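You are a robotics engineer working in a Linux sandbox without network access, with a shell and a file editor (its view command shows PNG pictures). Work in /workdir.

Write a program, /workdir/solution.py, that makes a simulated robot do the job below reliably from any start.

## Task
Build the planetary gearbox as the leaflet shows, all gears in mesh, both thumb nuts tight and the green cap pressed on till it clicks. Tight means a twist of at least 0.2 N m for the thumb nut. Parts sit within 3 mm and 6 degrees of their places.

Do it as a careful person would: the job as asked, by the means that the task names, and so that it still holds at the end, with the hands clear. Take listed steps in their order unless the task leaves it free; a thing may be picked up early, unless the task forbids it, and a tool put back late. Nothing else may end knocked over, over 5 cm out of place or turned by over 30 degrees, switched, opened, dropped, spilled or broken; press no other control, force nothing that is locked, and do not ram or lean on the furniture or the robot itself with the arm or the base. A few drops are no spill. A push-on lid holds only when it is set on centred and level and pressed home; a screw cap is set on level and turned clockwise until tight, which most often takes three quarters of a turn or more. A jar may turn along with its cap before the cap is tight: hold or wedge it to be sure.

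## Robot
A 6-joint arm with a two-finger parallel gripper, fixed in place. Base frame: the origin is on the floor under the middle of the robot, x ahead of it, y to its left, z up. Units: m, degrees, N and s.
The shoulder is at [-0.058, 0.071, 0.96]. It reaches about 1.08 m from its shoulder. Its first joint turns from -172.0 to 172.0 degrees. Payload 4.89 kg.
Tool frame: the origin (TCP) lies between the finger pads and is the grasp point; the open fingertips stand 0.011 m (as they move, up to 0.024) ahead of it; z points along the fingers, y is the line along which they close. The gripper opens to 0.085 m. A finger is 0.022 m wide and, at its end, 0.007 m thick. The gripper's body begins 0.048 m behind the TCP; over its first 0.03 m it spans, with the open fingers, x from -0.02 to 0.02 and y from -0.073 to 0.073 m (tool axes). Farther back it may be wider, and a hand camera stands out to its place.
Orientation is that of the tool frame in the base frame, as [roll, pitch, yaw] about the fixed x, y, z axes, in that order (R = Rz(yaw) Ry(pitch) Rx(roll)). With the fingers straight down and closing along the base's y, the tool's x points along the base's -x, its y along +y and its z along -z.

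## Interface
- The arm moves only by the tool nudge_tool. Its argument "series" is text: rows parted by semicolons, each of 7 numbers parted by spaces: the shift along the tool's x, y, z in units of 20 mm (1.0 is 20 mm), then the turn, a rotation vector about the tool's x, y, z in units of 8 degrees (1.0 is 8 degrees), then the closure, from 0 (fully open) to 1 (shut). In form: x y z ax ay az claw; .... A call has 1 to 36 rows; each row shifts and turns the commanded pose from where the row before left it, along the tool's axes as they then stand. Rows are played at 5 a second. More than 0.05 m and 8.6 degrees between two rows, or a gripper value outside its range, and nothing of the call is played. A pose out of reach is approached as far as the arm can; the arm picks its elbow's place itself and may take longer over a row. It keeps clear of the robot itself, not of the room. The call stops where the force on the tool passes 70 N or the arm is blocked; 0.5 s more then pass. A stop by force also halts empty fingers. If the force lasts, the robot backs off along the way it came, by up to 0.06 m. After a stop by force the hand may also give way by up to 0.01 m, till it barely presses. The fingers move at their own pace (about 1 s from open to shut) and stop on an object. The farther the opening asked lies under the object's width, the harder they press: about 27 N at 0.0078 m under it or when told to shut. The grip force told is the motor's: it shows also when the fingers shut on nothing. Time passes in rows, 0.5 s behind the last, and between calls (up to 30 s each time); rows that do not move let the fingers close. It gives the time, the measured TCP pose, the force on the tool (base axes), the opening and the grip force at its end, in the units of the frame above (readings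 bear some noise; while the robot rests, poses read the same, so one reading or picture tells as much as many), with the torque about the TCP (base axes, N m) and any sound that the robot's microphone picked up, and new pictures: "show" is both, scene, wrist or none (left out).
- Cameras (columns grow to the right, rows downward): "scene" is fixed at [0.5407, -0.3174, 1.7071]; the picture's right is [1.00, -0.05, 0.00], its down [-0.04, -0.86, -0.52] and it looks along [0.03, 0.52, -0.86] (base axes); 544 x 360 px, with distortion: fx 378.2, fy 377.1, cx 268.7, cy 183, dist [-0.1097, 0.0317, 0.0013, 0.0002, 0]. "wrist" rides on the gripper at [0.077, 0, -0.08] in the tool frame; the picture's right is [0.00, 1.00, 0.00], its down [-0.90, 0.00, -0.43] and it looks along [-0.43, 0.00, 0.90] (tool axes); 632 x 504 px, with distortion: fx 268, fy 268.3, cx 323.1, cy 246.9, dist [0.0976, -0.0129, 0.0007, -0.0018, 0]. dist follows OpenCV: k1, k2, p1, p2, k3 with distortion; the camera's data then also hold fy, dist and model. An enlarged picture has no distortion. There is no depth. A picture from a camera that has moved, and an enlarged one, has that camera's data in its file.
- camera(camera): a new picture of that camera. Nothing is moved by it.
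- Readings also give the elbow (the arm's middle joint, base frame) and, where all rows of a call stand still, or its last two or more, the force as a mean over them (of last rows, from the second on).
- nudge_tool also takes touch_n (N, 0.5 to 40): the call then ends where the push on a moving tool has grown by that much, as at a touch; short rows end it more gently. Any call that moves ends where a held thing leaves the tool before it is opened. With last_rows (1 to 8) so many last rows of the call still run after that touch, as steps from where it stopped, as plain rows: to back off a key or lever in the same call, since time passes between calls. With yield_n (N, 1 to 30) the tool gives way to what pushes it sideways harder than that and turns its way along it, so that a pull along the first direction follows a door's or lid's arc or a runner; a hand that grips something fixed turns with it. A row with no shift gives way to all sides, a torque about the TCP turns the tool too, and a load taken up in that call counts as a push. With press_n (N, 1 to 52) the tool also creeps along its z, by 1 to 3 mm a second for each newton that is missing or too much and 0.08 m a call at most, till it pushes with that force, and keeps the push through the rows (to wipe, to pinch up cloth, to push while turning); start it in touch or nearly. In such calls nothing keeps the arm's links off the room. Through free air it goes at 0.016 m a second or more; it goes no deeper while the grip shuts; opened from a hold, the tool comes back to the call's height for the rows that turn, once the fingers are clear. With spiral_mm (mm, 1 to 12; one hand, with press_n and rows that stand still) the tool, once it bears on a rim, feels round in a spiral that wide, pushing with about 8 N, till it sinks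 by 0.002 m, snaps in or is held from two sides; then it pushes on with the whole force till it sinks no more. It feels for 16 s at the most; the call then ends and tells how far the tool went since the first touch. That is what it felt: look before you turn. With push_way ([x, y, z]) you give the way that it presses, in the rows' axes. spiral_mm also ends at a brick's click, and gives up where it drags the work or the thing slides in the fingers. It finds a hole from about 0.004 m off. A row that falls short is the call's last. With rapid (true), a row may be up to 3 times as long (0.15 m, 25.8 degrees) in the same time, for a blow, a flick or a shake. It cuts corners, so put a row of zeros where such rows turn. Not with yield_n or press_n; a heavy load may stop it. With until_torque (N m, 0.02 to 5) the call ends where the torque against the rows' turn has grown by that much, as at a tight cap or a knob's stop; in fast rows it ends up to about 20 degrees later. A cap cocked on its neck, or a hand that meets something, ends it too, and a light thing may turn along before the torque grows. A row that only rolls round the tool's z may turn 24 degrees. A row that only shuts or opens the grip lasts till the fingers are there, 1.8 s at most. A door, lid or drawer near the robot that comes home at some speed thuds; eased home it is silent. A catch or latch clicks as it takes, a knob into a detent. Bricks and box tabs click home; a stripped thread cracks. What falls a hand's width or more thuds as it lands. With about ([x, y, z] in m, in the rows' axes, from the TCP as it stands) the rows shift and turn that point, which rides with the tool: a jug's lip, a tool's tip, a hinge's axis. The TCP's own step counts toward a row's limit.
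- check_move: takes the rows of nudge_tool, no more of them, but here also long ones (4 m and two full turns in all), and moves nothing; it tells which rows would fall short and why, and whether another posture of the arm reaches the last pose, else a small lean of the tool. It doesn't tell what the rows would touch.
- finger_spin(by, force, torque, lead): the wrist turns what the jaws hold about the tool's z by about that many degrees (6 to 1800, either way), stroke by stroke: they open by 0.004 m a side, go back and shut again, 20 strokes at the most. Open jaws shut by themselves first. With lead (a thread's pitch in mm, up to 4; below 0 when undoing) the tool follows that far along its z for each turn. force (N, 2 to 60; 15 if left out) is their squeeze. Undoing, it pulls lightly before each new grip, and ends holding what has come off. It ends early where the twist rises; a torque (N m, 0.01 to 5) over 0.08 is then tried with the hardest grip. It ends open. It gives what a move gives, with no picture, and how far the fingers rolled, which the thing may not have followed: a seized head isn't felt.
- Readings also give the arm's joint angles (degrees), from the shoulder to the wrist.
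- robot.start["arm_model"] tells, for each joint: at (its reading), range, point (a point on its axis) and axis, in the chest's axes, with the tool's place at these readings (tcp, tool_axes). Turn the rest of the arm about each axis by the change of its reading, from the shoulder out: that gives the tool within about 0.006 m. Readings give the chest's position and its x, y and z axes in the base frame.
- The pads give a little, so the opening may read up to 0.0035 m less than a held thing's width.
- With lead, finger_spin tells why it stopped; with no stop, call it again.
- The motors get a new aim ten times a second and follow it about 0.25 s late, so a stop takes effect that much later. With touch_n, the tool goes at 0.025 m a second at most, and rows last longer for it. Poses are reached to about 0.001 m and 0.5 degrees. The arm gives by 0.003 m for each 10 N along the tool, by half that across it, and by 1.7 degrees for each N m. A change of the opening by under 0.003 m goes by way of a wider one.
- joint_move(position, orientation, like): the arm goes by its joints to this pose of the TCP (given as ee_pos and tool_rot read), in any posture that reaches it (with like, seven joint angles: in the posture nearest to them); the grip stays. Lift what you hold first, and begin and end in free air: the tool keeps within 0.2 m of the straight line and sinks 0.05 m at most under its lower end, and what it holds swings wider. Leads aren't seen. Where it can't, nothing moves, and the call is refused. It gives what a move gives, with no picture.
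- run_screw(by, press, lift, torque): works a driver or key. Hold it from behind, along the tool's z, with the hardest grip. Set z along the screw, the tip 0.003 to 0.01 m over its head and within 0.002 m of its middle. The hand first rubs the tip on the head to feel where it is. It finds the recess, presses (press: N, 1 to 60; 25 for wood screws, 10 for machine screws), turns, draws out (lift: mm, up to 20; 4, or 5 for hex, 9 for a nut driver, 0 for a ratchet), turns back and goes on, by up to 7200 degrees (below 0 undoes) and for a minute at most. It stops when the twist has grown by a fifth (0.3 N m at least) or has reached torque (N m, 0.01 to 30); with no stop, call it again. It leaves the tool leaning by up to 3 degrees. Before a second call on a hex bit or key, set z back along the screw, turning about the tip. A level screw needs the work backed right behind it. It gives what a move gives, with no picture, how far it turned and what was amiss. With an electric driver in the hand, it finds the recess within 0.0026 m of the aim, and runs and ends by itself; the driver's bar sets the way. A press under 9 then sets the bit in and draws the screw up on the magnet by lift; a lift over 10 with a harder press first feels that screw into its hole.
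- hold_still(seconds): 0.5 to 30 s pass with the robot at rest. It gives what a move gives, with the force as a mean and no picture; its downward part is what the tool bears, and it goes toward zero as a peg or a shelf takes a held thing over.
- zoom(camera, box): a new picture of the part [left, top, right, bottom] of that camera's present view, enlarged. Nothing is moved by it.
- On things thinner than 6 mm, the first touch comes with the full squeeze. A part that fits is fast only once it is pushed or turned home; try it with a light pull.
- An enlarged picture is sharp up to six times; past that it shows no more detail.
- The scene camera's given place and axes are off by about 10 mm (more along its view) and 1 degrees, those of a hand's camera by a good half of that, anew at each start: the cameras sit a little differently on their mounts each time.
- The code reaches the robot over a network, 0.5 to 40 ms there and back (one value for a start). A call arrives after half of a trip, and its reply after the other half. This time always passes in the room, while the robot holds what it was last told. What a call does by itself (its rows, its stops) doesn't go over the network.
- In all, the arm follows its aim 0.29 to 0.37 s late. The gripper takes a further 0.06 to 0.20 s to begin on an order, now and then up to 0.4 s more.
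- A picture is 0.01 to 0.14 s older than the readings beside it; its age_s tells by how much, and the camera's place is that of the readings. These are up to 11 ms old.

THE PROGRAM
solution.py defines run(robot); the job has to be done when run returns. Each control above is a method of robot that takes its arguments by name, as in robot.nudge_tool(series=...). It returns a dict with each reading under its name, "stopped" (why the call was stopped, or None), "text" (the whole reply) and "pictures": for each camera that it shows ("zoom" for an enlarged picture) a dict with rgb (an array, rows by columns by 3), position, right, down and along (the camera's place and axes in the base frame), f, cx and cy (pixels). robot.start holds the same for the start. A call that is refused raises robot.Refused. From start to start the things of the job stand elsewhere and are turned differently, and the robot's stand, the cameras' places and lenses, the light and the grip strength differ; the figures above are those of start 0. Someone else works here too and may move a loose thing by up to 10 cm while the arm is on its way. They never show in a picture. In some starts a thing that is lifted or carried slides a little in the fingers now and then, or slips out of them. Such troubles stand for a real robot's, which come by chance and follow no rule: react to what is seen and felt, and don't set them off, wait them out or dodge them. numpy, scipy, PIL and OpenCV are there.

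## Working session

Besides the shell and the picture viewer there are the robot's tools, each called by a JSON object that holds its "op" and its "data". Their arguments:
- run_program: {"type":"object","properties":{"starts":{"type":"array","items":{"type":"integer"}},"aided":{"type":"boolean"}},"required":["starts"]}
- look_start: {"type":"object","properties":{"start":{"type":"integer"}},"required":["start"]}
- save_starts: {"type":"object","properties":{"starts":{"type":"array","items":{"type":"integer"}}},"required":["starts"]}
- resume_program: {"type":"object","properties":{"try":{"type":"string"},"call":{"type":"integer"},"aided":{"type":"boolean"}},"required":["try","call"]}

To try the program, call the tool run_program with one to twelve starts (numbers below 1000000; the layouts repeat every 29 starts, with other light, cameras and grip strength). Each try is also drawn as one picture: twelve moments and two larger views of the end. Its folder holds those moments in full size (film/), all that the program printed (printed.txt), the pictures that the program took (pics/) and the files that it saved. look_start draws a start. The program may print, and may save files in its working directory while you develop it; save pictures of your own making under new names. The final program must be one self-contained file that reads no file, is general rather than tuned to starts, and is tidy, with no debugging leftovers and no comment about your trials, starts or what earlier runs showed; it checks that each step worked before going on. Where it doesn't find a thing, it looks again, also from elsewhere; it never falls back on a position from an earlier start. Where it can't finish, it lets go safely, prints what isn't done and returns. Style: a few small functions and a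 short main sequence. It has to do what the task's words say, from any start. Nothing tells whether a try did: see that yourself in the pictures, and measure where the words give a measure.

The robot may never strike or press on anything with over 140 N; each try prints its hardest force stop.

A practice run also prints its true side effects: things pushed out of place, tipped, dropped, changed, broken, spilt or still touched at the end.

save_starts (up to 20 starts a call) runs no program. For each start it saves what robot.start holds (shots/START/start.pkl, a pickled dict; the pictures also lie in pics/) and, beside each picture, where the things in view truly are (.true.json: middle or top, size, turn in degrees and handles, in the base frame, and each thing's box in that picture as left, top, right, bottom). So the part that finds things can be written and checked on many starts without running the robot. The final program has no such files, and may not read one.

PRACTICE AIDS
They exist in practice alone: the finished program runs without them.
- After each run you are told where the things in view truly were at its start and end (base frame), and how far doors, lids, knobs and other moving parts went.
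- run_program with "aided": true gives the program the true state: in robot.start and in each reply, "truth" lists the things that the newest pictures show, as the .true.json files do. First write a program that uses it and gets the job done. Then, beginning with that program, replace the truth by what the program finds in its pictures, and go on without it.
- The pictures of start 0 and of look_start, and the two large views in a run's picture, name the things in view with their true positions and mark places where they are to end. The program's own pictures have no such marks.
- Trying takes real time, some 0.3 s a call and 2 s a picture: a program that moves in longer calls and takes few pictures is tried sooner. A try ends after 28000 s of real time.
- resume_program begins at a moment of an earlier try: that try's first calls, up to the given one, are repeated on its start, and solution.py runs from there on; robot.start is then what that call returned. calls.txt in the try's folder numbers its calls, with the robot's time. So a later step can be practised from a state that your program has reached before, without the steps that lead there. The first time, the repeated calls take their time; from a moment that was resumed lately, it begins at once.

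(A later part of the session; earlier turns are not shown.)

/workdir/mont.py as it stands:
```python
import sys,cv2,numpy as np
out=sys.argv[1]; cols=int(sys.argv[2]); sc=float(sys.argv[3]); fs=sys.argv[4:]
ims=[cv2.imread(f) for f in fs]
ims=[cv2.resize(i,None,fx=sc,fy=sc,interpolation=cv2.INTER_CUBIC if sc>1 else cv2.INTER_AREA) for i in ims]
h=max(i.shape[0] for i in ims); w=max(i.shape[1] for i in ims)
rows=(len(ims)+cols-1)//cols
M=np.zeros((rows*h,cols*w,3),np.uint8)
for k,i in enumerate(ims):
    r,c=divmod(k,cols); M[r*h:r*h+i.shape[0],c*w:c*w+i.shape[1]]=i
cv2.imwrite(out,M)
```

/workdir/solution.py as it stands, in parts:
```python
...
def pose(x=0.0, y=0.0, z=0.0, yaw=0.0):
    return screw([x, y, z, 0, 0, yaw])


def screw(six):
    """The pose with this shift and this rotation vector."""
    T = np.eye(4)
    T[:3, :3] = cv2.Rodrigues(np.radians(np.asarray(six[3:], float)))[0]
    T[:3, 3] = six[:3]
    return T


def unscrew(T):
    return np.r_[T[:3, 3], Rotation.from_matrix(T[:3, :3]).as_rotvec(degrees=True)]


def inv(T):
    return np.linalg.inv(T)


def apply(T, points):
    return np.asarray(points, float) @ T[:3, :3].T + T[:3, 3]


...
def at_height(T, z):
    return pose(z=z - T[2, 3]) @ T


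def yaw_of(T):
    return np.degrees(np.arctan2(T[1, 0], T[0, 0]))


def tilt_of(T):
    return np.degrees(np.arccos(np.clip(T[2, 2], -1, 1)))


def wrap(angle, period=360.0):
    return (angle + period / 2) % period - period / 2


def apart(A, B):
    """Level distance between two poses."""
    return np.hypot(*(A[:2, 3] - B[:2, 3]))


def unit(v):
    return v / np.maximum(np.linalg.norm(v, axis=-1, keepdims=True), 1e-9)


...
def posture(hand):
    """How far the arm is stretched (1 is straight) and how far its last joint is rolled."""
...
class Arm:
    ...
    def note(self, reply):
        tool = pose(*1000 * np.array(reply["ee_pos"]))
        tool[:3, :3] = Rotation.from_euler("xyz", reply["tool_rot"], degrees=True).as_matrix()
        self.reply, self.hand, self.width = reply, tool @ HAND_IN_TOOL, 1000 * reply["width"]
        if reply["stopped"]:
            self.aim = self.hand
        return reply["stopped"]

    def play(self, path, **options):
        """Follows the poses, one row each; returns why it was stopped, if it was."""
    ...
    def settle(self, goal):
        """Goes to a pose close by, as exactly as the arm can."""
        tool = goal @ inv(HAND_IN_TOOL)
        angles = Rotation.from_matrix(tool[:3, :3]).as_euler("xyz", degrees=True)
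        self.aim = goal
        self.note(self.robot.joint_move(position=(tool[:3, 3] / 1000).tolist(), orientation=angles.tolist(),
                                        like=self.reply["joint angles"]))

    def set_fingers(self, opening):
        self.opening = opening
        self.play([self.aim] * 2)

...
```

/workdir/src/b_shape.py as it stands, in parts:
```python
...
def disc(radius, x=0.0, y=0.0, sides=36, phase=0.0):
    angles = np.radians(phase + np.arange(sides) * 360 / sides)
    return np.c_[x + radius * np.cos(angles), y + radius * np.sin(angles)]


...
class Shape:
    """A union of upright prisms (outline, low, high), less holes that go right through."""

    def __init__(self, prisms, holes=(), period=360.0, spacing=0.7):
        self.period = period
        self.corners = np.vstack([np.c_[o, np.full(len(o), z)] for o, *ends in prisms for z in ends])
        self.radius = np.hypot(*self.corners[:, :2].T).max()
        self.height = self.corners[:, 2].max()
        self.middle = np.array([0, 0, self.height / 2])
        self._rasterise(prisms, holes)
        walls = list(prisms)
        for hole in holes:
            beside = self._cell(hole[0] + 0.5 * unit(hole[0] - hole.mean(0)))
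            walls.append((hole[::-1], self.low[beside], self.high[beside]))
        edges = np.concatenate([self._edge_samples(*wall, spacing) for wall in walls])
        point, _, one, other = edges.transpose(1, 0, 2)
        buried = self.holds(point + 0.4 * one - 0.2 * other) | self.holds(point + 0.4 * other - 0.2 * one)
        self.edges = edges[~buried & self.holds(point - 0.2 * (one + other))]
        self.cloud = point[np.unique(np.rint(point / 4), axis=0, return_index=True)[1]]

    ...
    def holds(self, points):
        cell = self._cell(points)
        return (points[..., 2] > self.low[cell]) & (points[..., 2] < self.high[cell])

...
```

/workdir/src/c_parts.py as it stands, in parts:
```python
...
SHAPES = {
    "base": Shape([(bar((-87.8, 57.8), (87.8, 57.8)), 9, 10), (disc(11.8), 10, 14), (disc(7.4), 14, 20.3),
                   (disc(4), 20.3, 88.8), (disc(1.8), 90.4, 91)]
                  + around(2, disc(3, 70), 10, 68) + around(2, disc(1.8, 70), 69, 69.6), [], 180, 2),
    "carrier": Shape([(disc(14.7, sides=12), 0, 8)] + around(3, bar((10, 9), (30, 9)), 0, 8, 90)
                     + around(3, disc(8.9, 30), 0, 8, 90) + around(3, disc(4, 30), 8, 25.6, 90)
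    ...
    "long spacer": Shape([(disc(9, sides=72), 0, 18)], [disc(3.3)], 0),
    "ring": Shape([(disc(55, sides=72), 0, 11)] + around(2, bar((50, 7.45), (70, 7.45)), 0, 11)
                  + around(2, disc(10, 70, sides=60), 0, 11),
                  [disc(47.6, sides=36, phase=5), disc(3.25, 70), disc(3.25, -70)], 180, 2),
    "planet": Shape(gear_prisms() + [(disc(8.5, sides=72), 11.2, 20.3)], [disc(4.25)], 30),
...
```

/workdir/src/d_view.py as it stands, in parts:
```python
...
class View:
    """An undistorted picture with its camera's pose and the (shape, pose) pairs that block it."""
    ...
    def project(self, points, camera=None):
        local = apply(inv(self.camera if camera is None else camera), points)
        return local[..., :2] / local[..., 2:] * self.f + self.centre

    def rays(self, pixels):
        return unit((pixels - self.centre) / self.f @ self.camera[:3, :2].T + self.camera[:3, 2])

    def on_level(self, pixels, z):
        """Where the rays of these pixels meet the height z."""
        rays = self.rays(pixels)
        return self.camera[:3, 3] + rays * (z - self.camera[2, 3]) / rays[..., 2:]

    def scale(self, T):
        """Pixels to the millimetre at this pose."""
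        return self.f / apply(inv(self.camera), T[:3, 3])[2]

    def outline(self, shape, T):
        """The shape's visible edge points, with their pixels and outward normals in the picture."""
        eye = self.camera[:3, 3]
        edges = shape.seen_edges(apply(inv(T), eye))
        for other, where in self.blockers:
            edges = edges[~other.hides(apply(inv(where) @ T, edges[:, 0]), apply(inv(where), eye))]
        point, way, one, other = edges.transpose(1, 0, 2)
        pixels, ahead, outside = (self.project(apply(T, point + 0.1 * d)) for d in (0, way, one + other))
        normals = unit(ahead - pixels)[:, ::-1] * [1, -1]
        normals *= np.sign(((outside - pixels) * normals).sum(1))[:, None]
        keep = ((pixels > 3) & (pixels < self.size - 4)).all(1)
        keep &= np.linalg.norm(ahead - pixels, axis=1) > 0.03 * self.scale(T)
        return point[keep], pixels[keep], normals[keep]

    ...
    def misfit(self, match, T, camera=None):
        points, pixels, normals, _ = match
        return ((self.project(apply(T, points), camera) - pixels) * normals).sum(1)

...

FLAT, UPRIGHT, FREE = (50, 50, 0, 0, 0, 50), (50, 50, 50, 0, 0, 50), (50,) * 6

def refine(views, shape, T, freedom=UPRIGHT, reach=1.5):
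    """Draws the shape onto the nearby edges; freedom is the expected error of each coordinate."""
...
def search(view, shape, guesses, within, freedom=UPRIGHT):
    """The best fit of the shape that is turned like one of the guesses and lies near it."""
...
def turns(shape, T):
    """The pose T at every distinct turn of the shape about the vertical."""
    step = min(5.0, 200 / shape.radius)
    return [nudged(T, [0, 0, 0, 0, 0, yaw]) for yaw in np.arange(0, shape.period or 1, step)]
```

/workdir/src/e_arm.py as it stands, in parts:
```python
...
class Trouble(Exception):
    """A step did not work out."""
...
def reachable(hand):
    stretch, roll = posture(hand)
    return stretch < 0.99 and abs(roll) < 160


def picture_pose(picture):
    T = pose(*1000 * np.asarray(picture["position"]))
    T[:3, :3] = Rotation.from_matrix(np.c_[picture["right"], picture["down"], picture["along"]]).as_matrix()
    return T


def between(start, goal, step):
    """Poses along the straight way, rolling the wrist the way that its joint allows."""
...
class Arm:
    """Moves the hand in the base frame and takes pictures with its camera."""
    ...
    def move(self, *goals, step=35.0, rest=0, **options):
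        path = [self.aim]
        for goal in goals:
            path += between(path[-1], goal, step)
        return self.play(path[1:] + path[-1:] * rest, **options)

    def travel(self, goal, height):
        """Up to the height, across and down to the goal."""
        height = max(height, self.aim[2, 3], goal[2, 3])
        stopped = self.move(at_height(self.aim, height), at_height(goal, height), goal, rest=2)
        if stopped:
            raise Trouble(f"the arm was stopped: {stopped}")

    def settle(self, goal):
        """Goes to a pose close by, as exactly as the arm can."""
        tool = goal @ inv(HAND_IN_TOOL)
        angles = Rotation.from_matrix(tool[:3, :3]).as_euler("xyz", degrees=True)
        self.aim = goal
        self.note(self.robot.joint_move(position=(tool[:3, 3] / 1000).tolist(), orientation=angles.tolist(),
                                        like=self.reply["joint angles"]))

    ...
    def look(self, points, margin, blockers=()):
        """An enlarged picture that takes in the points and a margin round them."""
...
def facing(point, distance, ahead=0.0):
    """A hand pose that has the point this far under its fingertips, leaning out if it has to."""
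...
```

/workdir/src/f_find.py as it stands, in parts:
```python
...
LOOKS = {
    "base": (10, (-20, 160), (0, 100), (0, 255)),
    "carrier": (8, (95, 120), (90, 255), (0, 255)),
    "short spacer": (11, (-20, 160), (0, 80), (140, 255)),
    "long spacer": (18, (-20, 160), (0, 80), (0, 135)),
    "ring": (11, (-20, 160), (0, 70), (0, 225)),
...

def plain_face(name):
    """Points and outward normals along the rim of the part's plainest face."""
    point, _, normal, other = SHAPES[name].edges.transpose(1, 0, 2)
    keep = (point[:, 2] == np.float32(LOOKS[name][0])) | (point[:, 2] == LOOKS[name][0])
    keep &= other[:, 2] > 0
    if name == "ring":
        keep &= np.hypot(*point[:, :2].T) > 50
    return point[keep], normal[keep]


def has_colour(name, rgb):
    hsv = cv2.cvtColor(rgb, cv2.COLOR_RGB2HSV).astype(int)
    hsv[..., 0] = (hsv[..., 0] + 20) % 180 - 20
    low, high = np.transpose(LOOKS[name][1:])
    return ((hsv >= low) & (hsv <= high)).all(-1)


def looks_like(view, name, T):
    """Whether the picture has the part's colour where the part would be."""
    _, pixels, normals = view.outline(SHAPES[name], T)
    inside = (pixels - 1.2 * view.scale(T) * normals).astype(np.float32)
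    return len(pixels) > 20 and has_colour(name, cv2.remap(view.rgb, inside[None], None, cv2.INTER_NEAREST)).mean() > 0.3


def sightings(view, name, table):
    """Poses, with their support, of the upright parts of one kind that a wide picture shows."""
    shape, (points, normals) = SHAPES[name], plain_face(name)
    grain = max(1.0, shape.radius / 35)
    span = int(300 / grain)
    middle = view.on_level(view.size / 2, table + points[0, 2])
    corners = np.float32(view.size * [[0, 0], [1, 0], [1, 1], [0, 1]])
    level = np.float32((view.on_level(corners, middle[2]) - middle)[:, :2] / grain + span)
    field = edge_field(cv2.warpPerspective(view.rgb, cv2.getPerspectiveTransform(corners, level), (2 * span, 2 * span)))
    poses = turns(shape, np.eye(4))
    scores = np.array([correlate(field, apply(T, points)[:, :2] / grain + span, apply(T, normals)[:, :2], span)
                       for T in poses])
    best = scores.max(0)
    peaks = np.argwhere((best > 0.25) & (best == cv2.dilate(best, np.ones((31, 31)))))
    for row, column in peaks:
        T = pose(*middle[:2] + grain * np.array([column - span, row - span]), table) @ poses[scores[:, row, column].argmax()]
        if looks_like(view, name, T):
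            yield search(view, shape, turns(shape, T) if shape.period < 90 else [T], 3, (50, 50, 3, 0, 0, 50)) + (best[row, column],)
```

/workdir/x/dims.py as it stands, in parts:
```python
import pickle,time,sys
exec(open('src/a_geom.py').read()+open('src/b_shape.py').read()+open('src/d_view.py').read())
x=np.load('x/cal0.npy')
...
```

```bash
cd /workdir && python3 - <<'EOF'
p='src/b_shape.py'; s=open(p).read()
s=s.replace('''    """A union of upright prisms (outline, low, high), less holes that go right through."""

    def __init__(self, prisms, holes=(), period=360.0, spacing=0.7):''','''    """A union of upright prisms (outline, low, high), less holes that go right through.

    It looks the same after a turn by period (0 if it is round). Its edges are sampled at the
    given spacing, leaving out those within the radius vague.
    """

    def __init__(self, prisms, holes=(), period=360.0, spacing=0.7, vague=0.0):''')
s=s.replace("edges[~buried & self.holds(point - 0.2 * (one + other))]","edges[~buried & self.holds(point - 0.2 * (one + other)) & (np.hypot(*point.T[:2]) >= vague)]")
open(p,'w').write(s)
p='src/c_parts.py'; s=open(p).read()
s=s.replace("[disc(47.6, sides=36, phase=5), disc(3.25, 70), disc(3.25, -70)], 180, 2)","[disc(43), disc(3.25, 70), disc(3.25, -70)], 180, 2, vague=50)")
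s=s.replace("disc(55, sides=72)","disc(55, sides=180)")
s+='''
'''
s=s.rstrip()+'''


def round_grips(width, height, step=15, phase=0, x=0.0, dislike=0.0):
    return [(pose(x, 0, height, yaw), width, dislike) for yaw in range(phase, 360, step)]


# Ways to hold each part: the hand's pose on it, the width there and how much that way is disliked.
GRIPS = {
    "carrier": [(pose(yaw=arm) @ pose(28, 0, 1.5, yaw), 18, dislike)
                for arm in (90, 210, 330) for yaw, dislike in ((180, 0), (0, 25))],
    "short spacer": round_grips(18, 2),
    "long spacer": round_grips(18, 5),
    "ring": [(pose(yaw=ear) @ pose(70, 0, 1.5, 180 + yaw), 20, abs(yaw) / 2)
             for ear in (0, 180) for yaw in (-20, 0, 20)]
            + [(pose(yaw=side + yaw) @ pose(48.5, 0, 1.5, way), 12.5, 20 + abs(yaw) / 2)
               for side in (90, 270) for yaw in range(-50, 51, 10) for way in (90, 270)],
    "planet": round_grips(17, 12.7),
    "sun": round_grips(16, 22.5, 60, 30),
    "nut": round_grips(24.4, 4.5, 30, 15),
    "crank": [(pose(-23, 0, 1.5), 18, 0), (pose(-23, 0, 1.5, 180), 18, 25)] + round_grips(11.6, 12, x=37.5, dislike=40),
    "cap": round_grips(22, 2.5),
}


'''
open(p,'w').write(s)

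p='src/f_find.py'; s=open(p).read()
old=s[s.index("def plain_face"):s.index("def has_colour")]
s=s.replace(old,"")
s=s.replace("    shape, (points, normals) = SHAPES[name], plain_face(name)\n","""    shape = SHAPES[name]
    rim = shape.edges[(shape.edges[:, 0, 2] == LOOKS[name][0]) & (shape.edges[:, 3, 2] > 0)]
    points, normals = rim[:, 0], rim[:, 2]
""")
s=s.replace("            yield search(view, shape, turns(shape, T) if shape.period < 90 else [T], 3, (50, 50, 3, 0, 0, 50)) + (best[row, column],)",
"            yield search(view, shape, turns(shape, T) if shape.period < 90 else [T], 3, STANDING)")
s=s.rstrip()+'''


def stereo_points(one, other):
    """The places of the marks that both pictures show."""
    sift = cv2.SIFT_create(contrastThreshold=0.02)
    (marks, looks), (more, more_looks) = (sift.detectAndCompute(view.rgb, None) for view in (one, other))
    pairs = np.array([(marks[best.queryIdx].pt, more[best.trainIdx].pt)
                      for best, second in cv2.BFMatcher().knnMatch(looks, more_looks, k=2)
                      if best.distance < 0.7 * second.distance]).reshape(-1, 2, 2)
    first, second = one.rays(pairs[:, 0]), other.rays(pairs[:, 1])
    shift, across = other.camera[:3, 3] - one.camera[:3, 3], np.cross(first, second)
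    depth = (np.cross(shift, second) * across).sum(1) / ((across ** 2).sum(1) + 1e-12)
    return (one.camera[:3, 3] + depth[:, None] * first)[(abs(unit(across) @ shift) < 2) & (depth > 100)]


def standing_sheet(points, table, centre):
    """The leaflet among these points: its pose (origin at its foot, x along it, z up it) and its width."""
    points = points[(points[:, 2] > table + 30) & (np.linalg.norm(points - centre, axis=1) < 650)]
    if len(points) < 30:
        raise Trouble("the leaflet is not in view")
    trios = points[np.random.default_rng(0).integers(len(points), size=(400, 3))]
    normals = unit(np.cross(trios[:, 1] - trios[:, 0], trios[:, 2] - trios[:, 0]))
    near = abs(((points - trios[:, :1]) * normals[:, None]).sum(2)) < 5
    sheet = points[near[(near.sum(1) * (abs(abs(normals[:, 2]) - 0.45) < 0.35)).argmax()]]
    middle = sheet.mean(0)
    back = np.linalg.svd(sheet - middle, full_matrices=False)[2][2]
    back *= -np.sign(back[2])
    along = unit(np.cross(back, [0, 0, 1]))
    up = np.cross(along, back)
    ends = np.percentile((sheet - middle) @ along, [0.5, 99.5])
    T = pose(*middle + along * ends.mean() + up * (table - middle[2]) / up[2])
    T[:3, :3] = np.c_[along, back, up]
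    return T, np.ptp(ends) + 50


def true_mount(views, mount, base):
    """The camera's mount and the base's pose that best explain pictures from many sides."""
    shape, hands = SHAPES["base"], [view.camera @ inv(mount) for view in views]
    fits = [search(view, shape, [base], 20, FREE)[0] for view in views]
    for reach in (4, 2.5):
        matches = [view.match(shape, T, reach) for view, T in zip(views, fits)]

        def errors(change):
            T = base @ pose(*change[6:])
            return np.concatenate([view.misfit(match, T, hand @ mount @ screw(change[:6])) * np.sqrt(match[3])
                                   for view, match, hand in zip(views, matches, hands)])

        change = least_squares(errors, np.zeros(10), loss="soft_l1", f_scale=0.5).x
        mount, base = mount @ screw(change[:6]), base @ pose(*change[6:])
        fits = [base] * len(views)
        for view, hand in zip(views, hands):
            view.camera = hand @ mount
    return mount, base, [view.support(shape, base) for view in views]


'''
open(p,'w').write(s)
p='src/d_view.py'; s=open(p).read()
s=s.replace("FLAT, UPRIGHT, FREE = (50, 50, 0, 0, 0, 50), (50, 50, 50, 0, 0, 50), (50,) * 6","FLAT, STANDING, UPRIGHT = ((50, 50, z, 0, 0, 50) for z in (0, 3, 50))\nFREE = (50,) * 6")
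open(p,'w').write(s)

p='src/e_arm.py'; s=open(p).read()
old=s[s.index("    def travel"):s.index("    def settle")]
s=s.replace(old,"")
s=s.replace('''def picture_pose(picture):''','''def clearance(hand, opening, points):
    """The gap between the hand and the nearest of the points."""
    w = opening / 2
    boxes = np.array([(-11, w, 0, 11, w + 8, 20), (-11, w, 20, 11, w + 14, 40), (-19.5, w, 39, 19.5, w + 14, 72),
                      (-14, w, 42, 14, w + 33, 55), (-14, w, 55, 14, w + 42, 72), (-20, 0, 72, 20, 68, 102),
                      (-38, 0, 102, 38, 68, 125), (60, 0, 88, 100, 22, 130), (-62, 0, 105, 70, 22, 160),
                      (-45, 0, 125, 45, 45, 205), (-60, 0, 205, 60, 60, 330)])
    local = apply(inv(hand), points)[:, None]
    local[..., 1] = abs(local[..., 1])
    return np.maximum(boxes[:, :3] - local, local - boxes[:, 3:]).max(2).min(initial=99)


def picture_pose(picture):''')
open(p,'w').write(s)
EOF
cat > src/g_bench.py <<'EOF'
# ---------------------------------------------------------------- the bench

CLEAR_OF_ALL, CLEAR_OF_SHAFT = 360.0, 108.0


class Part:
    def __init__(self, name, T, support=1.0):
        self.name, self.shape, self.pose, self.support = name, SHAPES[name], T, support

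    def middle(self):
        return apply(self.pose, self.shape.middle)


class Bench:
    """What is known of the table: the leaflet, the base, the loose parts and the fitted ones."""

    def __init__(self, robot):
        self.arm, self.table = Arm(robot), 740.0
        self.leaflet, self.foot = np.zeros((0, 3)), None
        self.base, self.loose, self.fitted = None, [], []

    def gearbox(self):
        return [self.base, *self.fitted] if self.base else []

    def obstacles(self, but=None):
        return np.vstack([self.leaflet] + [apply(part.pose, part.shape.cloud)
                                           for part in self.gearbox() + self.loose if part is not but])

    def go(self, goal, height=CLEAR_OF_SHAFT):
        """Up, across and down to the goal, as much higher as the leaflet asks for."""
        arm = self.arm
        for lift in np.linspace(height, CLEAR_OF_ALL, 6):
            start, end = (at_height(hand, max(hand[2, 3], self.table + lift)) for hand in (arm.aim, goal))
            if all(clearance(hand, arm.opening, self.leaflet) > 15 for hand in between(start, end, 30)):
                break
        if arm.move(start, end, goal, rest=2):
            raise Trouble(f"the arm was stopped: {arm.reply['stopped']}")

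    def overlook(self, point, margin):
        self.go(at_height(facing(point, CLEAR_OF_ALL), self.table + CLEAR_OF_ALL), CLEAR_OF_ALL)
        return self.arm.look(point, margin)

    def set_leaflet(self, views):
        self.foot, width = standing_sheet(stereo_points(*views), self.table, self.base.pose[:3, 3])
        along, up = np.mgrid[-width / 2:width / 2:12, 0:310:12].reshape(2, -1)
        self.leaflet = apply(self.foot, np.c_[along, 0 * up, up])


def find_base(bench):
    """Looks for the base, first where the scene camera points and then round about."""
    picture = bench.arm.robot.start["pictures"]["scene"]
    scene = View(picture, picture_pose(picture))
    for shift in [(0, 0), *disc(150, sides=5), *disc(320, sides=8)]:
        view = bench.overlook(scene.on_level(scene.centre, bench.table) + [*shift, 0], 220)
        T, support = max(sightings(view, "base", bench.table), key=lambda fit: fit[1], default=(None, 0))
        if support > 0.55:
            return Part("base", T)
    raise Trouble("the base is nowhere in sight")


def calibrate(bench):
    """Finds the base, the leaflet, the table's height and how the camera really sits on the hand."""
    arm = bench.arm
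    bench.base = find_base(bench)
    centre = bench.base.pose[:3, 3]
    above = at_height(facing(centre, CLEAR_OF_ALL), bench.table + CLEAR_OF_ALL)
    pair = []
    for side in (-35, 35):
        bench.go(above @ pose(0, side))
        pair.append(arm.look(centre, 1000))
    bench.set_leaflet(pair)
    views, upright = [], pose(*centre, yaw_of(above))
    for lean_x, lean_y, yaw in ((0, 0, 0), (0, -25, 0), (0, 22, 0), (28, 0, 30), (-28, 10, 60), (0, 20, 130),
                                (28, 10, -60), (-28, 0, -30), (0, 20, -130)):
        hand = upright @ screw([0, 0, 0, lean_x, lean_y, 0]) @ pose(yaw=yaw) @ pose(-40, 0, 150)
        if reachable(hand) and clearance(hand, arm.opening, bench.leaflet) > 35:
            bench.go(hand)
            views.append(arm.look(apply(bench.base.pose, bench.base.shape.corners), 15))
    mount, T, supports = true_mount(views, arm.mount, bench.base.pose)
    log("calibration", unscrew(inv(arm.mount) @ mount), unscrew(T), np.array(supports))
    if len(views) < 4 or min(supports) < 0.35:
        raise Trouble("the pictures of the base do not agree")
    for view in pair:
        view.camera = view.camera @ inv(arm.mount) @ mount
    arm.mount, bench.base.pose, bench.table = mount, T, T[2, 3]
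    bench.set_leaflet(pair)


def note_parts(bench, view, names):
    """Adds the loose parts in a wide picture to those known; the better of two at one place counts."""
    eye = view.camera[:3, 3]
    printed = bench.leaflet[bench.leaflet[:, 2] > bench.table + 18] - eye
    for name in names:
        for T, support in sightings(view, name, bench.table + 2):
            on_leaflet = np.linalg.norm(np.cross(printed, unit(T[:3, 3] - eye)), axis=1).min() < 10
            rivals = [part for part in bench.loose if apart(part.pose, T) < 16]
            if support > 0.4 and not on_leaflet and all(support > part.support for part in rivals):
                bench.loose = [part for part in bench.loose if part not in rivals] + [Part(name, T, support)]


def survey(bench, names):
    """Looks over the table in front of the leaflet."""
    foot = pose(*bench.foot[:3, 3], yaw_of(bench.foot))
    foot = foot @ pose((inv(foot) @ bench.base.pose)[0, 3])
    for along, out in ((140, 120), (420, 120), (420, 360), (140, 360), (-140, 360), (-420, 360), (-420, 120), (-140, 120)):
        note_parts(bench, bench.overlook(apply(foot, [along, -out, 0]), 200), names)


EOF
cat > x/dbg.py <<'EOF'
import pickle as _pk, time as _tm, os as _os, glob as _gl
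np.set_printoptions(precision=2,suppress=True,linewidth=200)
cv2.setNumThreads(1)
_S={'arm':None,'t0':_tm.time(),'n':0}
def log(*a):
    t=_S['arm'].reply['time_s'] if _S['arm'] else 0
    with open('log.txt','a') as f: print(f"[{t:6.1f} c{_S['n']}]",*[round(float(x),2) if isinstance(x,(float,np.floating)) else x for x in a],file=f)
class _Rob:
    def __init__(s,r): s._r=r; s.start=r.start; s.Refused=r.Refused
    def __getattr__(s,k):
        f=getattr(s._r,k)
        def g(**kw):
            _S['n']+=1; r=f(**kw)
            if r.get('truth'): _S['truth']=r['truth']
            if r.get('stopped') or r.get('sound') or k=='finger_spin': log('  !',k,r.get('stopped'),r.get('sound'),r.get('ft_force'))
            return r
        return g
def overlay(view,items,tag):
    im=view.rgb[:,:,::-1].copy()
    for shape,T in items:
        for p in view.outline(shape,T)[1]: cv2.circle(im,tuple(int(round(v*4)) for v in p),3,(255,0,255),-1,cv2.LINE_AA,2)
    cv2.putText(im,f"{_S['n']} {tag}",(5,20),0,0.6,(0,255,255),2)
    cv2.imwrite(f"o{_S['n']:04d}_{tag.replace(' ','_')}.jpg",im)
EOF
cat > x/e5.py <<'EOF'
def run(robot):
    robot=_Rob(robot); bench=Bench(robot); _S['arm']=bench.arm
    calibrate(bench)
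    log('foot',unscrew(bench.foot),tilt_of(bench.foot),yaw_of(bench.foot),np.ptp(apply(inv(bench.foot),bench.leaflet)[:,0]))
    survey(bench,list(GRIPS))
    for n in GRIPS: log(n,*[f"{p.support:.2f}{p.pose[:3,3].round().astype(int)}" for p in sorted(bench.loose,key=lambda p:-p.support) if p.name==n])
    log('real',_tm.time()-_S['t0'])
EOF
cat src/[a-g]_*.py x/dbg.py x/e5.py > solution.py && python3 -c "import solution"
```

```text
(no output)
```

{"op": "run_program", "data": {"starts": [0,5], "aided": true}}

```text
start 0: the program ran to its end; ended at 100 s after 40 calls; force stops 0; side effects: none; picture: runs/007_start0/film.png
truly, at the start (base frame, m): gearbox base middle [0.613, 0.273, 0.785], turned -39.0 degrees; planet carrier middle [0.398, 0.587, 0.758], turned -120.0 degrees; short spacer middle [0.742, 0.35, 0.745], turned 7.0 degrees; short spacer middle [0.426, 0.229, 0.745], turned -129.0 degrees; ring gear middle [0.503, 0.477, 0.749], turned -45.0 degrees; planet gear middle [0.545, 0.631, 0.75], turned 22.0 degrees; planet gear middle [0.42, 0.359, 0.754], turned 158.0 degrees; planet gear middle [0.238, 0.366, 0.75], turned -2.0 degrees; sun gear middle [0.243, 0.522, 0.754], turned -86.0 degrees; planet carrier middle [0.793, -0.082, 0.758], turned -49.0 degrees; long spacer middle [0.723, -0.064, 0.753], turned 163.0 degrees; long spacer middle [0.823, 0.291, 0.749], turned 109.0 degrees; ring gear middle [0.817, 0.163, 0.749], turned -45.0 degrees; planet gear middle [0.904, -0.05, 0.75], turned 167.0 degrees; planet gear middle [0.667, 0.019, 0.754], turned -48.0 degrees; planet gear middle [1.031, 0.135, 0.75], turned -63.0 degrees
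truly, at the end (base frame, m): gearbox base middle [0.613, 0.273, 0.785], turned -39.0 degrees; planet carrier middle [0.398, 0.587, 0.758], turned -120.0 degrees; short spacer middle [0.742, 0.35, 0.745], turned 7.0 degrees; short spacer middle [0.426, 0.229, 0.745], turned -129.0 degrees; ring gear middle [0.503, 0.477, 0.749], turned -45.0 degrees; planet gear middle [0.545, 0.631, 0.75], turned 22.0 degrees; planet gear middle [0.42, 0.359, 0.754], turned 158.0 degrees; planet gear middle [0.238, 0.366, 0.75], turned -2.0 degrees; sun gear middle [0.243, 0.522, 0.754], turned -86.0 degrees; planet carrier middle [0.793, -0.082, 0.758], turned -49.0 degrees; long spacer middle [0.723, -0.064, 0.753], turned 163.0 degrees; long spacer middle [0.823, 0.291, 0.749], turned 109.0 degrees; ring gear middle [0.817, 0.163, 0.749], turned -45.0 degrees; planet gear middle [0.904, -0.05, 0.75], turned 167.0 degrees; planet gear middle [0.667, 0.019, 0.754], turned -48.0 degrees; planet gear middle [1.031, 0.135, 0.75], turned -63.0 degrees

start 5: the program crashed; ended at 16 s after 8 calls; force stops 0; side effects: none; picture: runs/007_start5/film.png
truly, at the start (base frame, m): gearbox base middle [0.625, 0.362, 0.785], turned -45.0 degrees; planet carrier middle [0.342, 0.607, 0.758], turned 137.0 degrees; short spacer middle [0.418, 0.294, 0.745], turned 73.0 degrees; short spacer middle [0.533, 0.253, 0.745], turned 125.0 degrees; ring gear middle [0.493, 0.571, 0.749], turned -43.0 degrees; planet gear middle [0.41, 0.521, 0.754], turned -136.0 degrees; planet gear middle [0.384, 0.368, 0.754], turned 49.0 degrees; planet gear middle [0.65, 0.504, 0.75], turned -45.0 degrees; sun gear middle [0.212, 0.431, 0.754], turned 170.0 degrees; planet carrier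 middle [0.809, 0.056, 0.758], turned 110.0 degrees; long spacer middle [0.601, 0.247, 0.749], turned 98.0 degrees; long spacer middle [0.882, -0.056, 0.749], turned -92.0 degrees; ring gear middle [0.8, 0.219, 0.749], turned -41.0 degrees; planet gear middle [0.757, 0.371, 0.75], turned 42.0 degrees; planet gear middle [0.705, 0.452, 0.75], turned 152.0 degrees; planet gear middle [0.763, -0.038, 0.754], turned -81.0 degrees
truly, at the end (base frame, m): gearbox base middle [0.625, 0.362, 0.785], turned -45.0 degrees; planet carrier middle [0.342, 0.607, 0.758], turned 137.0 degrees; short spacer middle [0.418, 0.294, 0.745], turned 73.0 degrees; short spacer middle [0.533, 0.253, 0.745], turned 125.0 degrees; ring gear middle [0.493, 0.571, 0.749], turned -43.0 degrees; planet gear middle [0.41, 0.521, 0.754], turned -136.0 degrees; planet gear middle [0.384, 0.368, 0.754], turned 49.0 degrees; planet gear middle [0.65, 0.504, 0.75], turned -45.0 degrees; sun gear middle [0.212, 0.431, 0.754], turned 170.0 degrees; planet carrier middle [0.809, 0.056, 0.758], turned 110.0 degrees; long spacer middle [0.601, 0.247, 0.749], turned 98.0 degrees; ring gear middle [0.8, 0.219, 0.749], turned -41.0 degrees; planet gear middle [0.757, 0.371, 0.75], turned 42.0 degrees; planet gear middle [0.705, 0.452, 0.75], turned 152.0 degrees; hand crank middle [0.257, 0.537, 0.759], turned 167.0 degrees; axle cap middle [0.462, 0.335, 0.747], turned 172.0 degrees
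Traceback (most recent call last):
  File "solution.py", line 751, in run
    calibrate(bench)
    ~~~~~~~~~^^^^^^^
  File "solution.py", line 699, in calibrate
    raise Trouble("the pictures of the base do not agree")
<run_path>.Trouble: the pictures of the base do not agree
```

```bash
cd /workdir && cat runs/007_*/log.txt
```

```text
[  41.6 c24] calibration [ 2.74  0.32 -9.15 -0.18 -0.3   0.03] [613.17 273.08 740.73   0.     0.   141.31] [0.67 0.67 0.64 0.59 0.55 0.71 0.5  0.63 0.67]
[  41.6 c24] foot [726.9  452.14 740.73 -27.69  13.89 -52.02] 29.9 -53.27 432.0
[  99.7 c40] carrier 0.77[392 591 742] 0.71[787 -87 744]
[  99.7 c40] short spacer 0.79[425 228 743] 0.76[741 350 743] 0.52[615 272 743]
[  99.7 c40] long spacer 0.84[822 291 742] 0.80[725 -65 742] 0.56[766 213 743] 0.51[864 115 743] 0.50[452 528 743] 0.48[552 427 743]
[  99.7 c40] ring 0.84[503 478 743] 0.79[816 163 744]
[  99.7 c40] planet 0.63[238 365 742] 0.61[666  20 741] 0.56[904 -50 742] 0.55[544 630 742] 0.53[422 359 741] 0.47[1030  135  742]
[  99.7 c40] sun 0.61[243 521 743]
[  99.7 c40] nut 0.82[327 545 743] 0.57[749 -14 742] 0.56[576  34 743]
[  99.7 c40] crank 0.81[472 194 742]
[  99.7 c40] cap 0.85[544 139 743]
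[  99.7 c40] real 124.49
[  15.5 c8] calibration [ 7.65  3.16 -3.11 -1.77 -1.3   2.35] [820.41 503.69 735.17   0.     0.   138.4 ] [0.22]
```

```bash
cd /workdir && cat runs/007_start5/calls.txt; python3 mont.py v/a.png 4 0.6 runs/007_start5/pics/*_zoom.png $(ls runs/007_start0/pics/*_zoom.png | sed -n 5,12p)
```

```text
1 4.4 s nudge_tool
2 4.5 s zoom
3 8.4 s nudge_tool
4 8.5 s zoom
5 10.3 s nudge_tool
6 10.3 s zoom
7 15.5 s nudge_tool
8 15.5 s zoom
```

View /workdir/v/a.png

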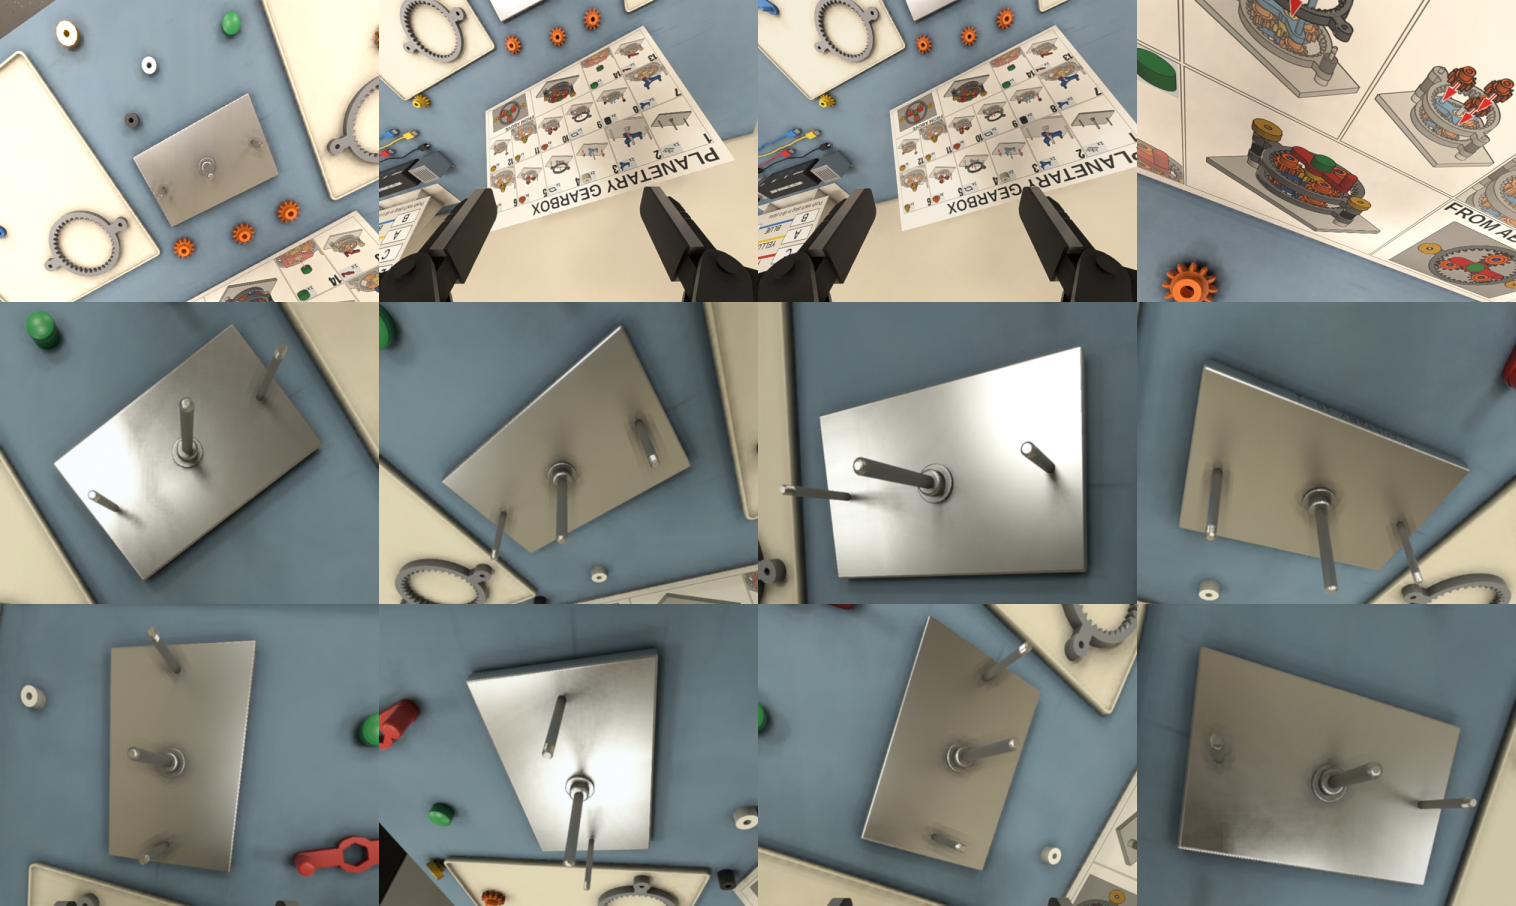

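```bash
cd /workdir && python3 - <<'EOF'
p='src/f_find.py'; s=open(p).read()
s=s.replace("        if looks_like(view, name, T):\n","        if view.shows(view.project(apply(T, points))).mean() > 0.85 and looks_like(view, name, T):\n")
open(p,'w').write(s)
p='src/d_view.py'; s=open(p).read()
s=s.replace('''        keep = ((pixels > 3) & (pixels < self.size - 4)).all(1)
        keep &= np.linalg.norm(ahead - pixels, axis=1) > 0.03 * self.scale(T)
''','''        keep = self.shows(pixels) & (np.linalg.norm(ahead - pixels, axis=1) > 0.03 * self.scale(T))
''')
s=s.replace('''    def rays(self''','''    def shows(self, pixels):
        return ((pixels > 3) & (pixels < self.size - 4)).all(-1)

    def rays(self''')
open(p,'w').write(s)
p='src/g_bench.py'; s=open(p).read()
s=s.replace("rivals = [part for part in bench.loose if apart(part.pose, T) < 16]","rivals = [part for part in bench.loose if part.name == name and apart(part.pose, T) < 16]")
s=s.replace("if support > 0.4 and","if support > (0.42 if name in ('planet', 'sun') else 0.6) and")
s=s.replace("def __init__(self, robot):\n        self.arm, self.table","def __init__(self, robot):\n        self.arm, self.table")
open(p,'w').write(s)
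EOF
cat > src/h_handle.py <<'EOF'
# ---------------------------------------------------------------- picking and placing

def look_at(bench, part, margin):
    others = [(other.shape, other.pose) for other in bench.gearbox() if other is not part
              and apart(other.pose, part.pose) < 200]
    return bench.arm.look(apply(part.pose, part.shape.corners), margin, others)


def locate(bench, name):
    """Goes over the handiest loose part of this kind and measures it."""
    part = min((part for part in bench.loose if part.name == name),
               key=lambda part: apart(part.pose, bench.base.pose) + 1000 * (posture(pose(*part.middle()))[0] > 0.97))
    bench.go(facing(part.pose[:3, 3], 125, 40))
    view = look_at(bench, part, 18)
    part.pose, support = search(view, part.shape, turns(part.shape, part.pose), 15, STANDING)
    log("locate", name, unscrew(part.pose), support)
    overlay(view, [(part.shape, part.pose)], "loc " + name)
    return part, view


def lowest_point(hand, opening):
    return apply(hand, [(x, y, 0) for x in (-11, 11) for y in (-opening / 2 - 8, opening / 2 + 8)])[:, 2].min()


def choose_grip(bench, part):
    """The hand's pose on the part, and the part's width there."""
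    obstacles = bench.obstacles(part)
    obstacles = obstacles[np.linalg.norm(obstacles - part.middle(), axis=1) < 350]
    choices = []
    for grip, width, dislike in GRIPS[part.name]:
        for lean in (0, -10, 10, -20, 20, -30, 30, -45, 45):
            held = grip @ screw([0, 0, abs(lean) / 20, 0, lean, 0]) @ pose(-np.clip(0.4 * lean, -8, 8))
            hand = part.pose @ held
            if reachable(hand) and reachable(pose(z=60) @ hand):
                choices.append((dislike + 3 * abs(lean) + abs(posture(hand)[1]) / 20, held, width))
    choices.sort(key=lambda choice: choice[0])
    for _, held, width in choices:
        if all(clearance(pose(z=z) @ part.pose @ held, width + 10, obstacles) > 4 for z in (0, 25, 50)):
            return held, width
    raise Trouble(f"there is no room to take hold of the {part.name}")


def lower(arm, goal, gates, touch):
    """Straight down to the goal, slowly near the heights where things may meet."""
    heights = [arm.aim[2, 3] - goal[2, 3]]
    while heights[-1] > 0:
        near = any(-3 < heights[-1] - gate < 6 for gate in gates)
        heights.append(max(0, heights[-1] - (1.2 if near else 4)))
    return arm.play([pose(z=z) @ goal for z in heights[1:]], touch_n=touch)


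def pick(bench, part, view):
    arm = bench.arm
    held, width = choose_grip(bench, part)
    above = pose(z=part.shape.height - held[2, 3] + 10)
    arm.opening = width + 10
    bench.go(above @ part.pose @ held)
    close = look_at(bench, part, 6)
    old = part.pose
    part.pose, support = refine([view, close], part.shape, part.pose, STANDING)
    log(" second look", unscrew(inv(old) @ part.pose), support, "grip", unscrew(held), "width", arm.width)
    arm.settle(above @ part.pose @ held)
    if lower(arm, part.pose @ held, [0], 5):
        raise Trouble(f"the fingers met something beside the {part.name}")
    arm.set_fingers(0)
    hold = inv(arm.hand) @ part.pose
    log(" gripped", arm.width, arm.reply["grip_force"], arm.reply["ft_force"], "err", unscrew(hold @ held))
    hold[1, 3] = inv(held)[1, 3]
    if abs(arm.width - width) > 4:
        raise Trouble(f"the fingers missed the {part.name}")
    return hold


def measure_hold(bench, part, hold):
    arm = bench.arm
    part.pose = arm.hand @ hold
    view = arm.look(apply(part.pose, part.shape.corners), 5)
    for freedom in (FREE, UPRIGHT, (50, 50, 0.05, 0, 0, 50)):
        T, support = search(view, part.shape, [part.pose], 5, freedom)
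        log("  hold", unscrew(inv(arm.hand) @ T @ inv(hold) @ pose(*hold[:3, 3])) - np.r_[hold[:3, 3], 0, 0, 0], support)
    overlay(view, [(part.shape, T)], "hold " + part.name)
    part.pose = T
    return inv(arm.hand) @ T


def choose_placing(bench, part, hold, seat, period):
    """The turn of the part on its seat that leaves the hand most room."""
    obstacles = bench.obstacles(part)
    choices = []
    for yaw in np.arange(0, 360, period or 15):
        for short in (0, 4, 8, 12, 16, 20):
            hand = seat @ pose(z=short, yaw=yaw) @ inv(hold)
            gap = min(clearance(pose(z=z) @ hand, bench.arm.width + 8, obstacles) for z in (0, 20, 40, 80))
            if reachable(hand) and gap > 1.5:
                choices.append((abs(posture(hand)[1]) / 30 - min(gap, 15) + 2 * short, yaw, short))
                break
    if not choices:
        raise Trouble(f"there is no room to fit the {part.name} as it is held")
    log(" placing", min(choices))
    return min(choices)[1:]


def inspect(bench, parts):
    """Measures the base and these fitted parts anew."""
    view = look_at(bench, bench.base, 8)
    T, support = search(view, bench.base.shape, [bench.base.pose], 6, FLAT)
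    log("  base", unscrew(inv(bench.base.pose) @ T), support)
    moved = T @ inv(bench.base.pose)
    for part in bench.gearbox():
        part.pose = moved @ part.pose
    for part in parts:
        view = look_at(bench, part, 5)
        U, s2 = search(view, part.shape, [part.pose], 3, FREE)
        T, support = refine([view], part.shape, part.pose, FLAT)
        log("  seen", part.name, unscrew(inv(part.pose) @ T), support, unscrew(inv(part.pose) @ U), s2)
        overlay(view, [(part.shape, part.pose)], "seen " + part.name)
        part.pose = part.pose @ pose(yaw=yaw_of(inv(part.pose) @ T))


def insert(bench, part, hold, seat, period, gates):
    arm = bench.arm
    yaw, short = choose_placing(bench, part, hold, seat, period)
    seat = seat @ pose(yaw=yaw)
    hover = at_height(seat, bench.table + 102) @ inv(hold)
    bench.go(hover, hover[2, 3] - bench.table)
    hold = measure_hold(bench, part, hold)
    goal = seat @ inv(hold)
    entry = pose(z=max(gates) + 4) @ goal
    arm.move(at_height(entry, arm.aim[2, 3]), entry, step=10)
    arm.settle(entry)
    log(" entry err", unscrew(inv(entry) @ arm.hand), arm.reply["ft_force"])
    stopped = lower(arm, pose(z=short) @ goal, [gate - short for gate in (0, *gates)], 8)
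    log(" down", stopped, unscrew(inv(goal) @ arm.hand), arm.reply["ft_force"], arm.reply["wrist_torque"], arm.width)
    if part.name == "nut":
        for _ in range(3):
            arm.note(arm.robot.finger_spin(by=1800, force=20, torque=0.3, lead=1.0))
            log(arm.reply["text"], unscrew(inv(goal) @ arm.hand))
            if arm.reply["stopped"]:
                break
        arm.settle(arm.hand)
    arm.set_fingers(arm.width + 8)
    part.pose = seat
    bench.loose.remove(part)
    bench.fitted.append(part)
    arm.move(pose(z=12) @ arm.aim, step=6)
    bench.go(at_height(arm.aim, bench.table + 130))
    if part.name == "cap":
        arm.set_fingers(0)
        bench.go(at_height(goal, seat[2, 3] + 16))
        lower(arm, at_height(goal, seat[2, 3] + 8), [0, 5], 3)
        log(" touch", unscrew(inv(seat) @ arm.hand), arm.reply["ft_force"])
        for force in (15, 30, 45):
            arm.play([arm.aim] * 8, press_n=force)
            log(arm.reply["text"], unscrew(inv(seat) @ arm.hand))
        arm.settle(pose(z=20) @ arm.hand)
        bench.go(at_height(arm.aim, bench.table + 130))


EOF
cat > src/i_main.py <<'EOF'
# ---------------------------------------------------------------- the leaflet's steps

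SHAFT_TOP, POST_TOP = 91.0, 69.6

# Each part in its order: its name, the direction of its place from the shaft and the height of its seat.
STEPS = [("carrier", 0, 14), ("short spacer", 0, 10), ("short spacer", 180, 10), ("ring", 0, 21),
         ("planet", 90, 22), ("planet", 210, 22), ("planet", 330, 22), ("sun", 0, 22),
         ("carrier", 0, 43), ("long spacer", 0, 32), ("long spacer", 180, 32), ("ring", 0, 50),
         ("planet", 90, 51), ("planet", 210, 51), ("planet", 330, 51), ("sun", 0, 51),
         ("nut", 0, 67), ("nut", 180, 67), ("crank", 0, 72), ("cap", 0, 87)]


def seat_for(bench, name, direction, height):
    """The part's pose when fitted, the turn that fits as well, and the heights over it where it may catch."""
    last = {part.name: part for part in bench.fitted}
    frame = bench.base.pose @ pose(z=height)

    def turn_of(part):
        return yaw_of(inv(frame) @ part.pose)

    if name in ("short spacer", "long spacer", "nut"):
        return frame @ pose(yaw=direction) @ pose(70), 15, [POST_TOP - height]
    if name == "ring":
        return frame, 180, [POST_TOP - height, SHAFT_TOP - height]
    if name == "planet":
        pin = turn_of(last["carrier"]) + direction
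        return frame @ pose(yaw=pin) @ pose(30, yaw=-3 * pin), 30, [20.3, 10]
    if name == "sun":
        wishes = [2 * (turn_of(last["carrier"]) + 90) - turn_of(planet) + 15 for planet in bench.fitted[-3:]]
        log(" sun wishes", wrap(np.array(wishes), 30), wrap(4 * turn_of(last["carrier"]) + 15, 30))
        return frame @ pose(yaw=wishes[0] + wrap(np.array(wishes) - wishes[0], 30).mean()), 30, [SHAFT_TOP - height, 11]
    if name == "cap":
        return frame, 15, [SHAFT_TOP - height]
    if "sun" in last:
        return frame @ pose(yaw=turn_of(last["sun"])), 60, [SHAFT_TOP - height, 8]
    return frame, 60, [SHAFT_TOP - height, 6.3]


def fit(bench, name, direction, height):
    part, view = locate(bench, name)
    hold = pick(bench, part, view)
    insert(bench, part, hold, *seat_for(bench, name, direction, height))
    carrier = [p for p in bench.fitted if p.name == "carrier"][-1]
    inspect(bench, [part] + ([carrier] if name in ("ring", "planet") else []))


EOF
cat > x/e6.py <<'EOF'
def _save(bench,k):
    r=bench.arm.robot; st=dict(k=k,n=_S['n'],t=_S['last_t'],mount=bench.arm.mount,lens=bench.arm.lens,aim=bench.arm.aim,opening=bench.arm.opening,table=bench.table,leaflet=bench.leaflet,foot=bench.foot,
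        base=bench.base.pose,loose=[(p.name,p.pose) for p in bench.loose],fitted=[(p.name,p.pose) for p in bench.fitted],ee=bench.arm.reply['ee_pos'])
    _pk.dump(st,open(f'state{k}.pkl','wb')); log('=== step',k,STEPS[k] if k<20 else '', 'real',_tm.time()-_S['t0'])
def run(robot):
    robot=_Rob(robot); k0=0
    if robot.start['time_s']>1:
        st=_pk.load(open(RESUME,'rb')); robot.start.setdefault('pictures',{})['wrist']=st['lens']
        bench=Bench(robot); a=_S['arm']=bench.arm; a.mount,a.aim,a.opening=st['mount'],st['aim'],st['opening']
        bench.table,bench.leaflet,bench.foot=st['table'],st['leaflet'],st['foot']; bench.base=Part('base',st['base'])
        bench.loose=[Part(*p) for p in st['loose']]; bench.fitted=[Part(*p) for p in st['fitted']]; k0=st['k']; _S['n']=st['n']
    else:
        bench=Bench(robot); _S['arm']=bench.arm
        calibrate(bench); survey(bench,list(GRIPS))
        for n in GRIPS: log(n,*[f"{p.support:.2f}{p.pose[:3,3].round().astype(int)}" for p in sorted(bench.loose,key=lambda p:-p.support) if p.name==n])
    for k in range(k0,UPTO+1):
        bench.arm.play([bench.arm.aim]); _S['last_t']=bench.arm.reply['time_s']; _save(bench,k)
        if k<UPTO: fit(bench,*STEPS[k])
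EOF
cat > mk.sh <<'EOF'
#!/bin/bash
# mk.sh UPTO [RESUME]
cat src/[a-z]_*.py x/dbg.py x/e6.py > solution.py
echo "UPTO=$1; RESUME='/workdir/$2'" >> solution.py
python3 -c "import solution"
EOF
chmod +x mk.sh; ./mk.sh 8
```

```text
(no output)
```

{"op": "run_program", "data": {"starts": [5], "aided": true}}

```text
start 5: the program ran to its end; ended at 308 s after 189 calls; force stops 0; side effects: none; picture: runs/008_start5/film.png
truly, at the start (base frame, m): gearbox base middle [0.625, 0.362, 0.785], turned -45.0 degrees; planet carrier middle [0.342, 0.607, 0.758], turned 137.0 degrees; short spacer middle [0.418, 0.294, 0.745], turned 73.0 degrees; short spacer middle [0.533, 0.253, 0.745], turned 125.0 degrees; ring gear middle [0.493, 0.571, 0.749], turned -43.0 degrees; planet gear middle [0.41, 0.521, 0.754], turned -136.0 degrees; planet gear middle [0.384, 0.368, 0.754], turned 49.0 degrees; planet gear middle [0.65, 0.504, 0.75], turned -45.0 degrees; sun gear middle [0.212, 0.431, 0.754], turned 170.0 degrees; planet carrier middle [0.809, 0.056, 0.758], turned 110.0 degrees; long spacer middle [0.601, 0.247, 0.749], turned 98.0 degrees; long spacer middle [0.882, -0.056, 0.749], turned -92.0 degrees; ring gear middle [0.8, 0.219, 0.749], turned -41.0 degrees; planet gear middle [0.757, 0.371, 0.75], turned 42.0 degrees; planet gear middle [0.705, 0.452, 0.75], turned 152.0 degrees; planet gear middle [0.763, -0.038, 0.754], turned -81.0 degrees
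truly, at the end (base frame, m): gearbox base middle [0.625, 0.362, 0.785], turned -45.0 degrees; planet carrier middle [0.342, 0.607, 0.758], turned 137.0 degrees; short spacer middle [0.675, 0.313, 0.757], turned -21.0 degrees; short spacer middle [0.575, 0.411, 0.757], turned 72.0 degrees; ring gear middle [0.493, 0.571, 0.749], turned -43.0 degrees; planet gear middle [0.41, 0.521, 0.754], turned -136.0 degrees; planet gear middle [0.384, 0.368, 0.754], turned 49.0 degrees; planet gear middle [0.601, 0.369, 0.788], turned -68.0 degrees; sun gear middle [0.625, 0.362, 0.808], turned 122.0 degrees; planet carrier middle [0.626, 0.355, 0.77], turned -165.0 degrees; long spacer middle [0.601, 0.247, 0.749], turned 98.0 degrees; ring gear middle [0.625, 0.362, 0.785], turned -45.0 degrees; planet gear middle [0.643, 0.382, 0.787], turned 29.0 degrees; planet gear middle [0.679, 0.355, 0.765], turned 174.0 degrees; sun gear middle [0.978, 0.186, 0.754], turned -146.0 degrees; hand crank middle [0.257, 0.537, 0.759], turned 167.0 degrees
```

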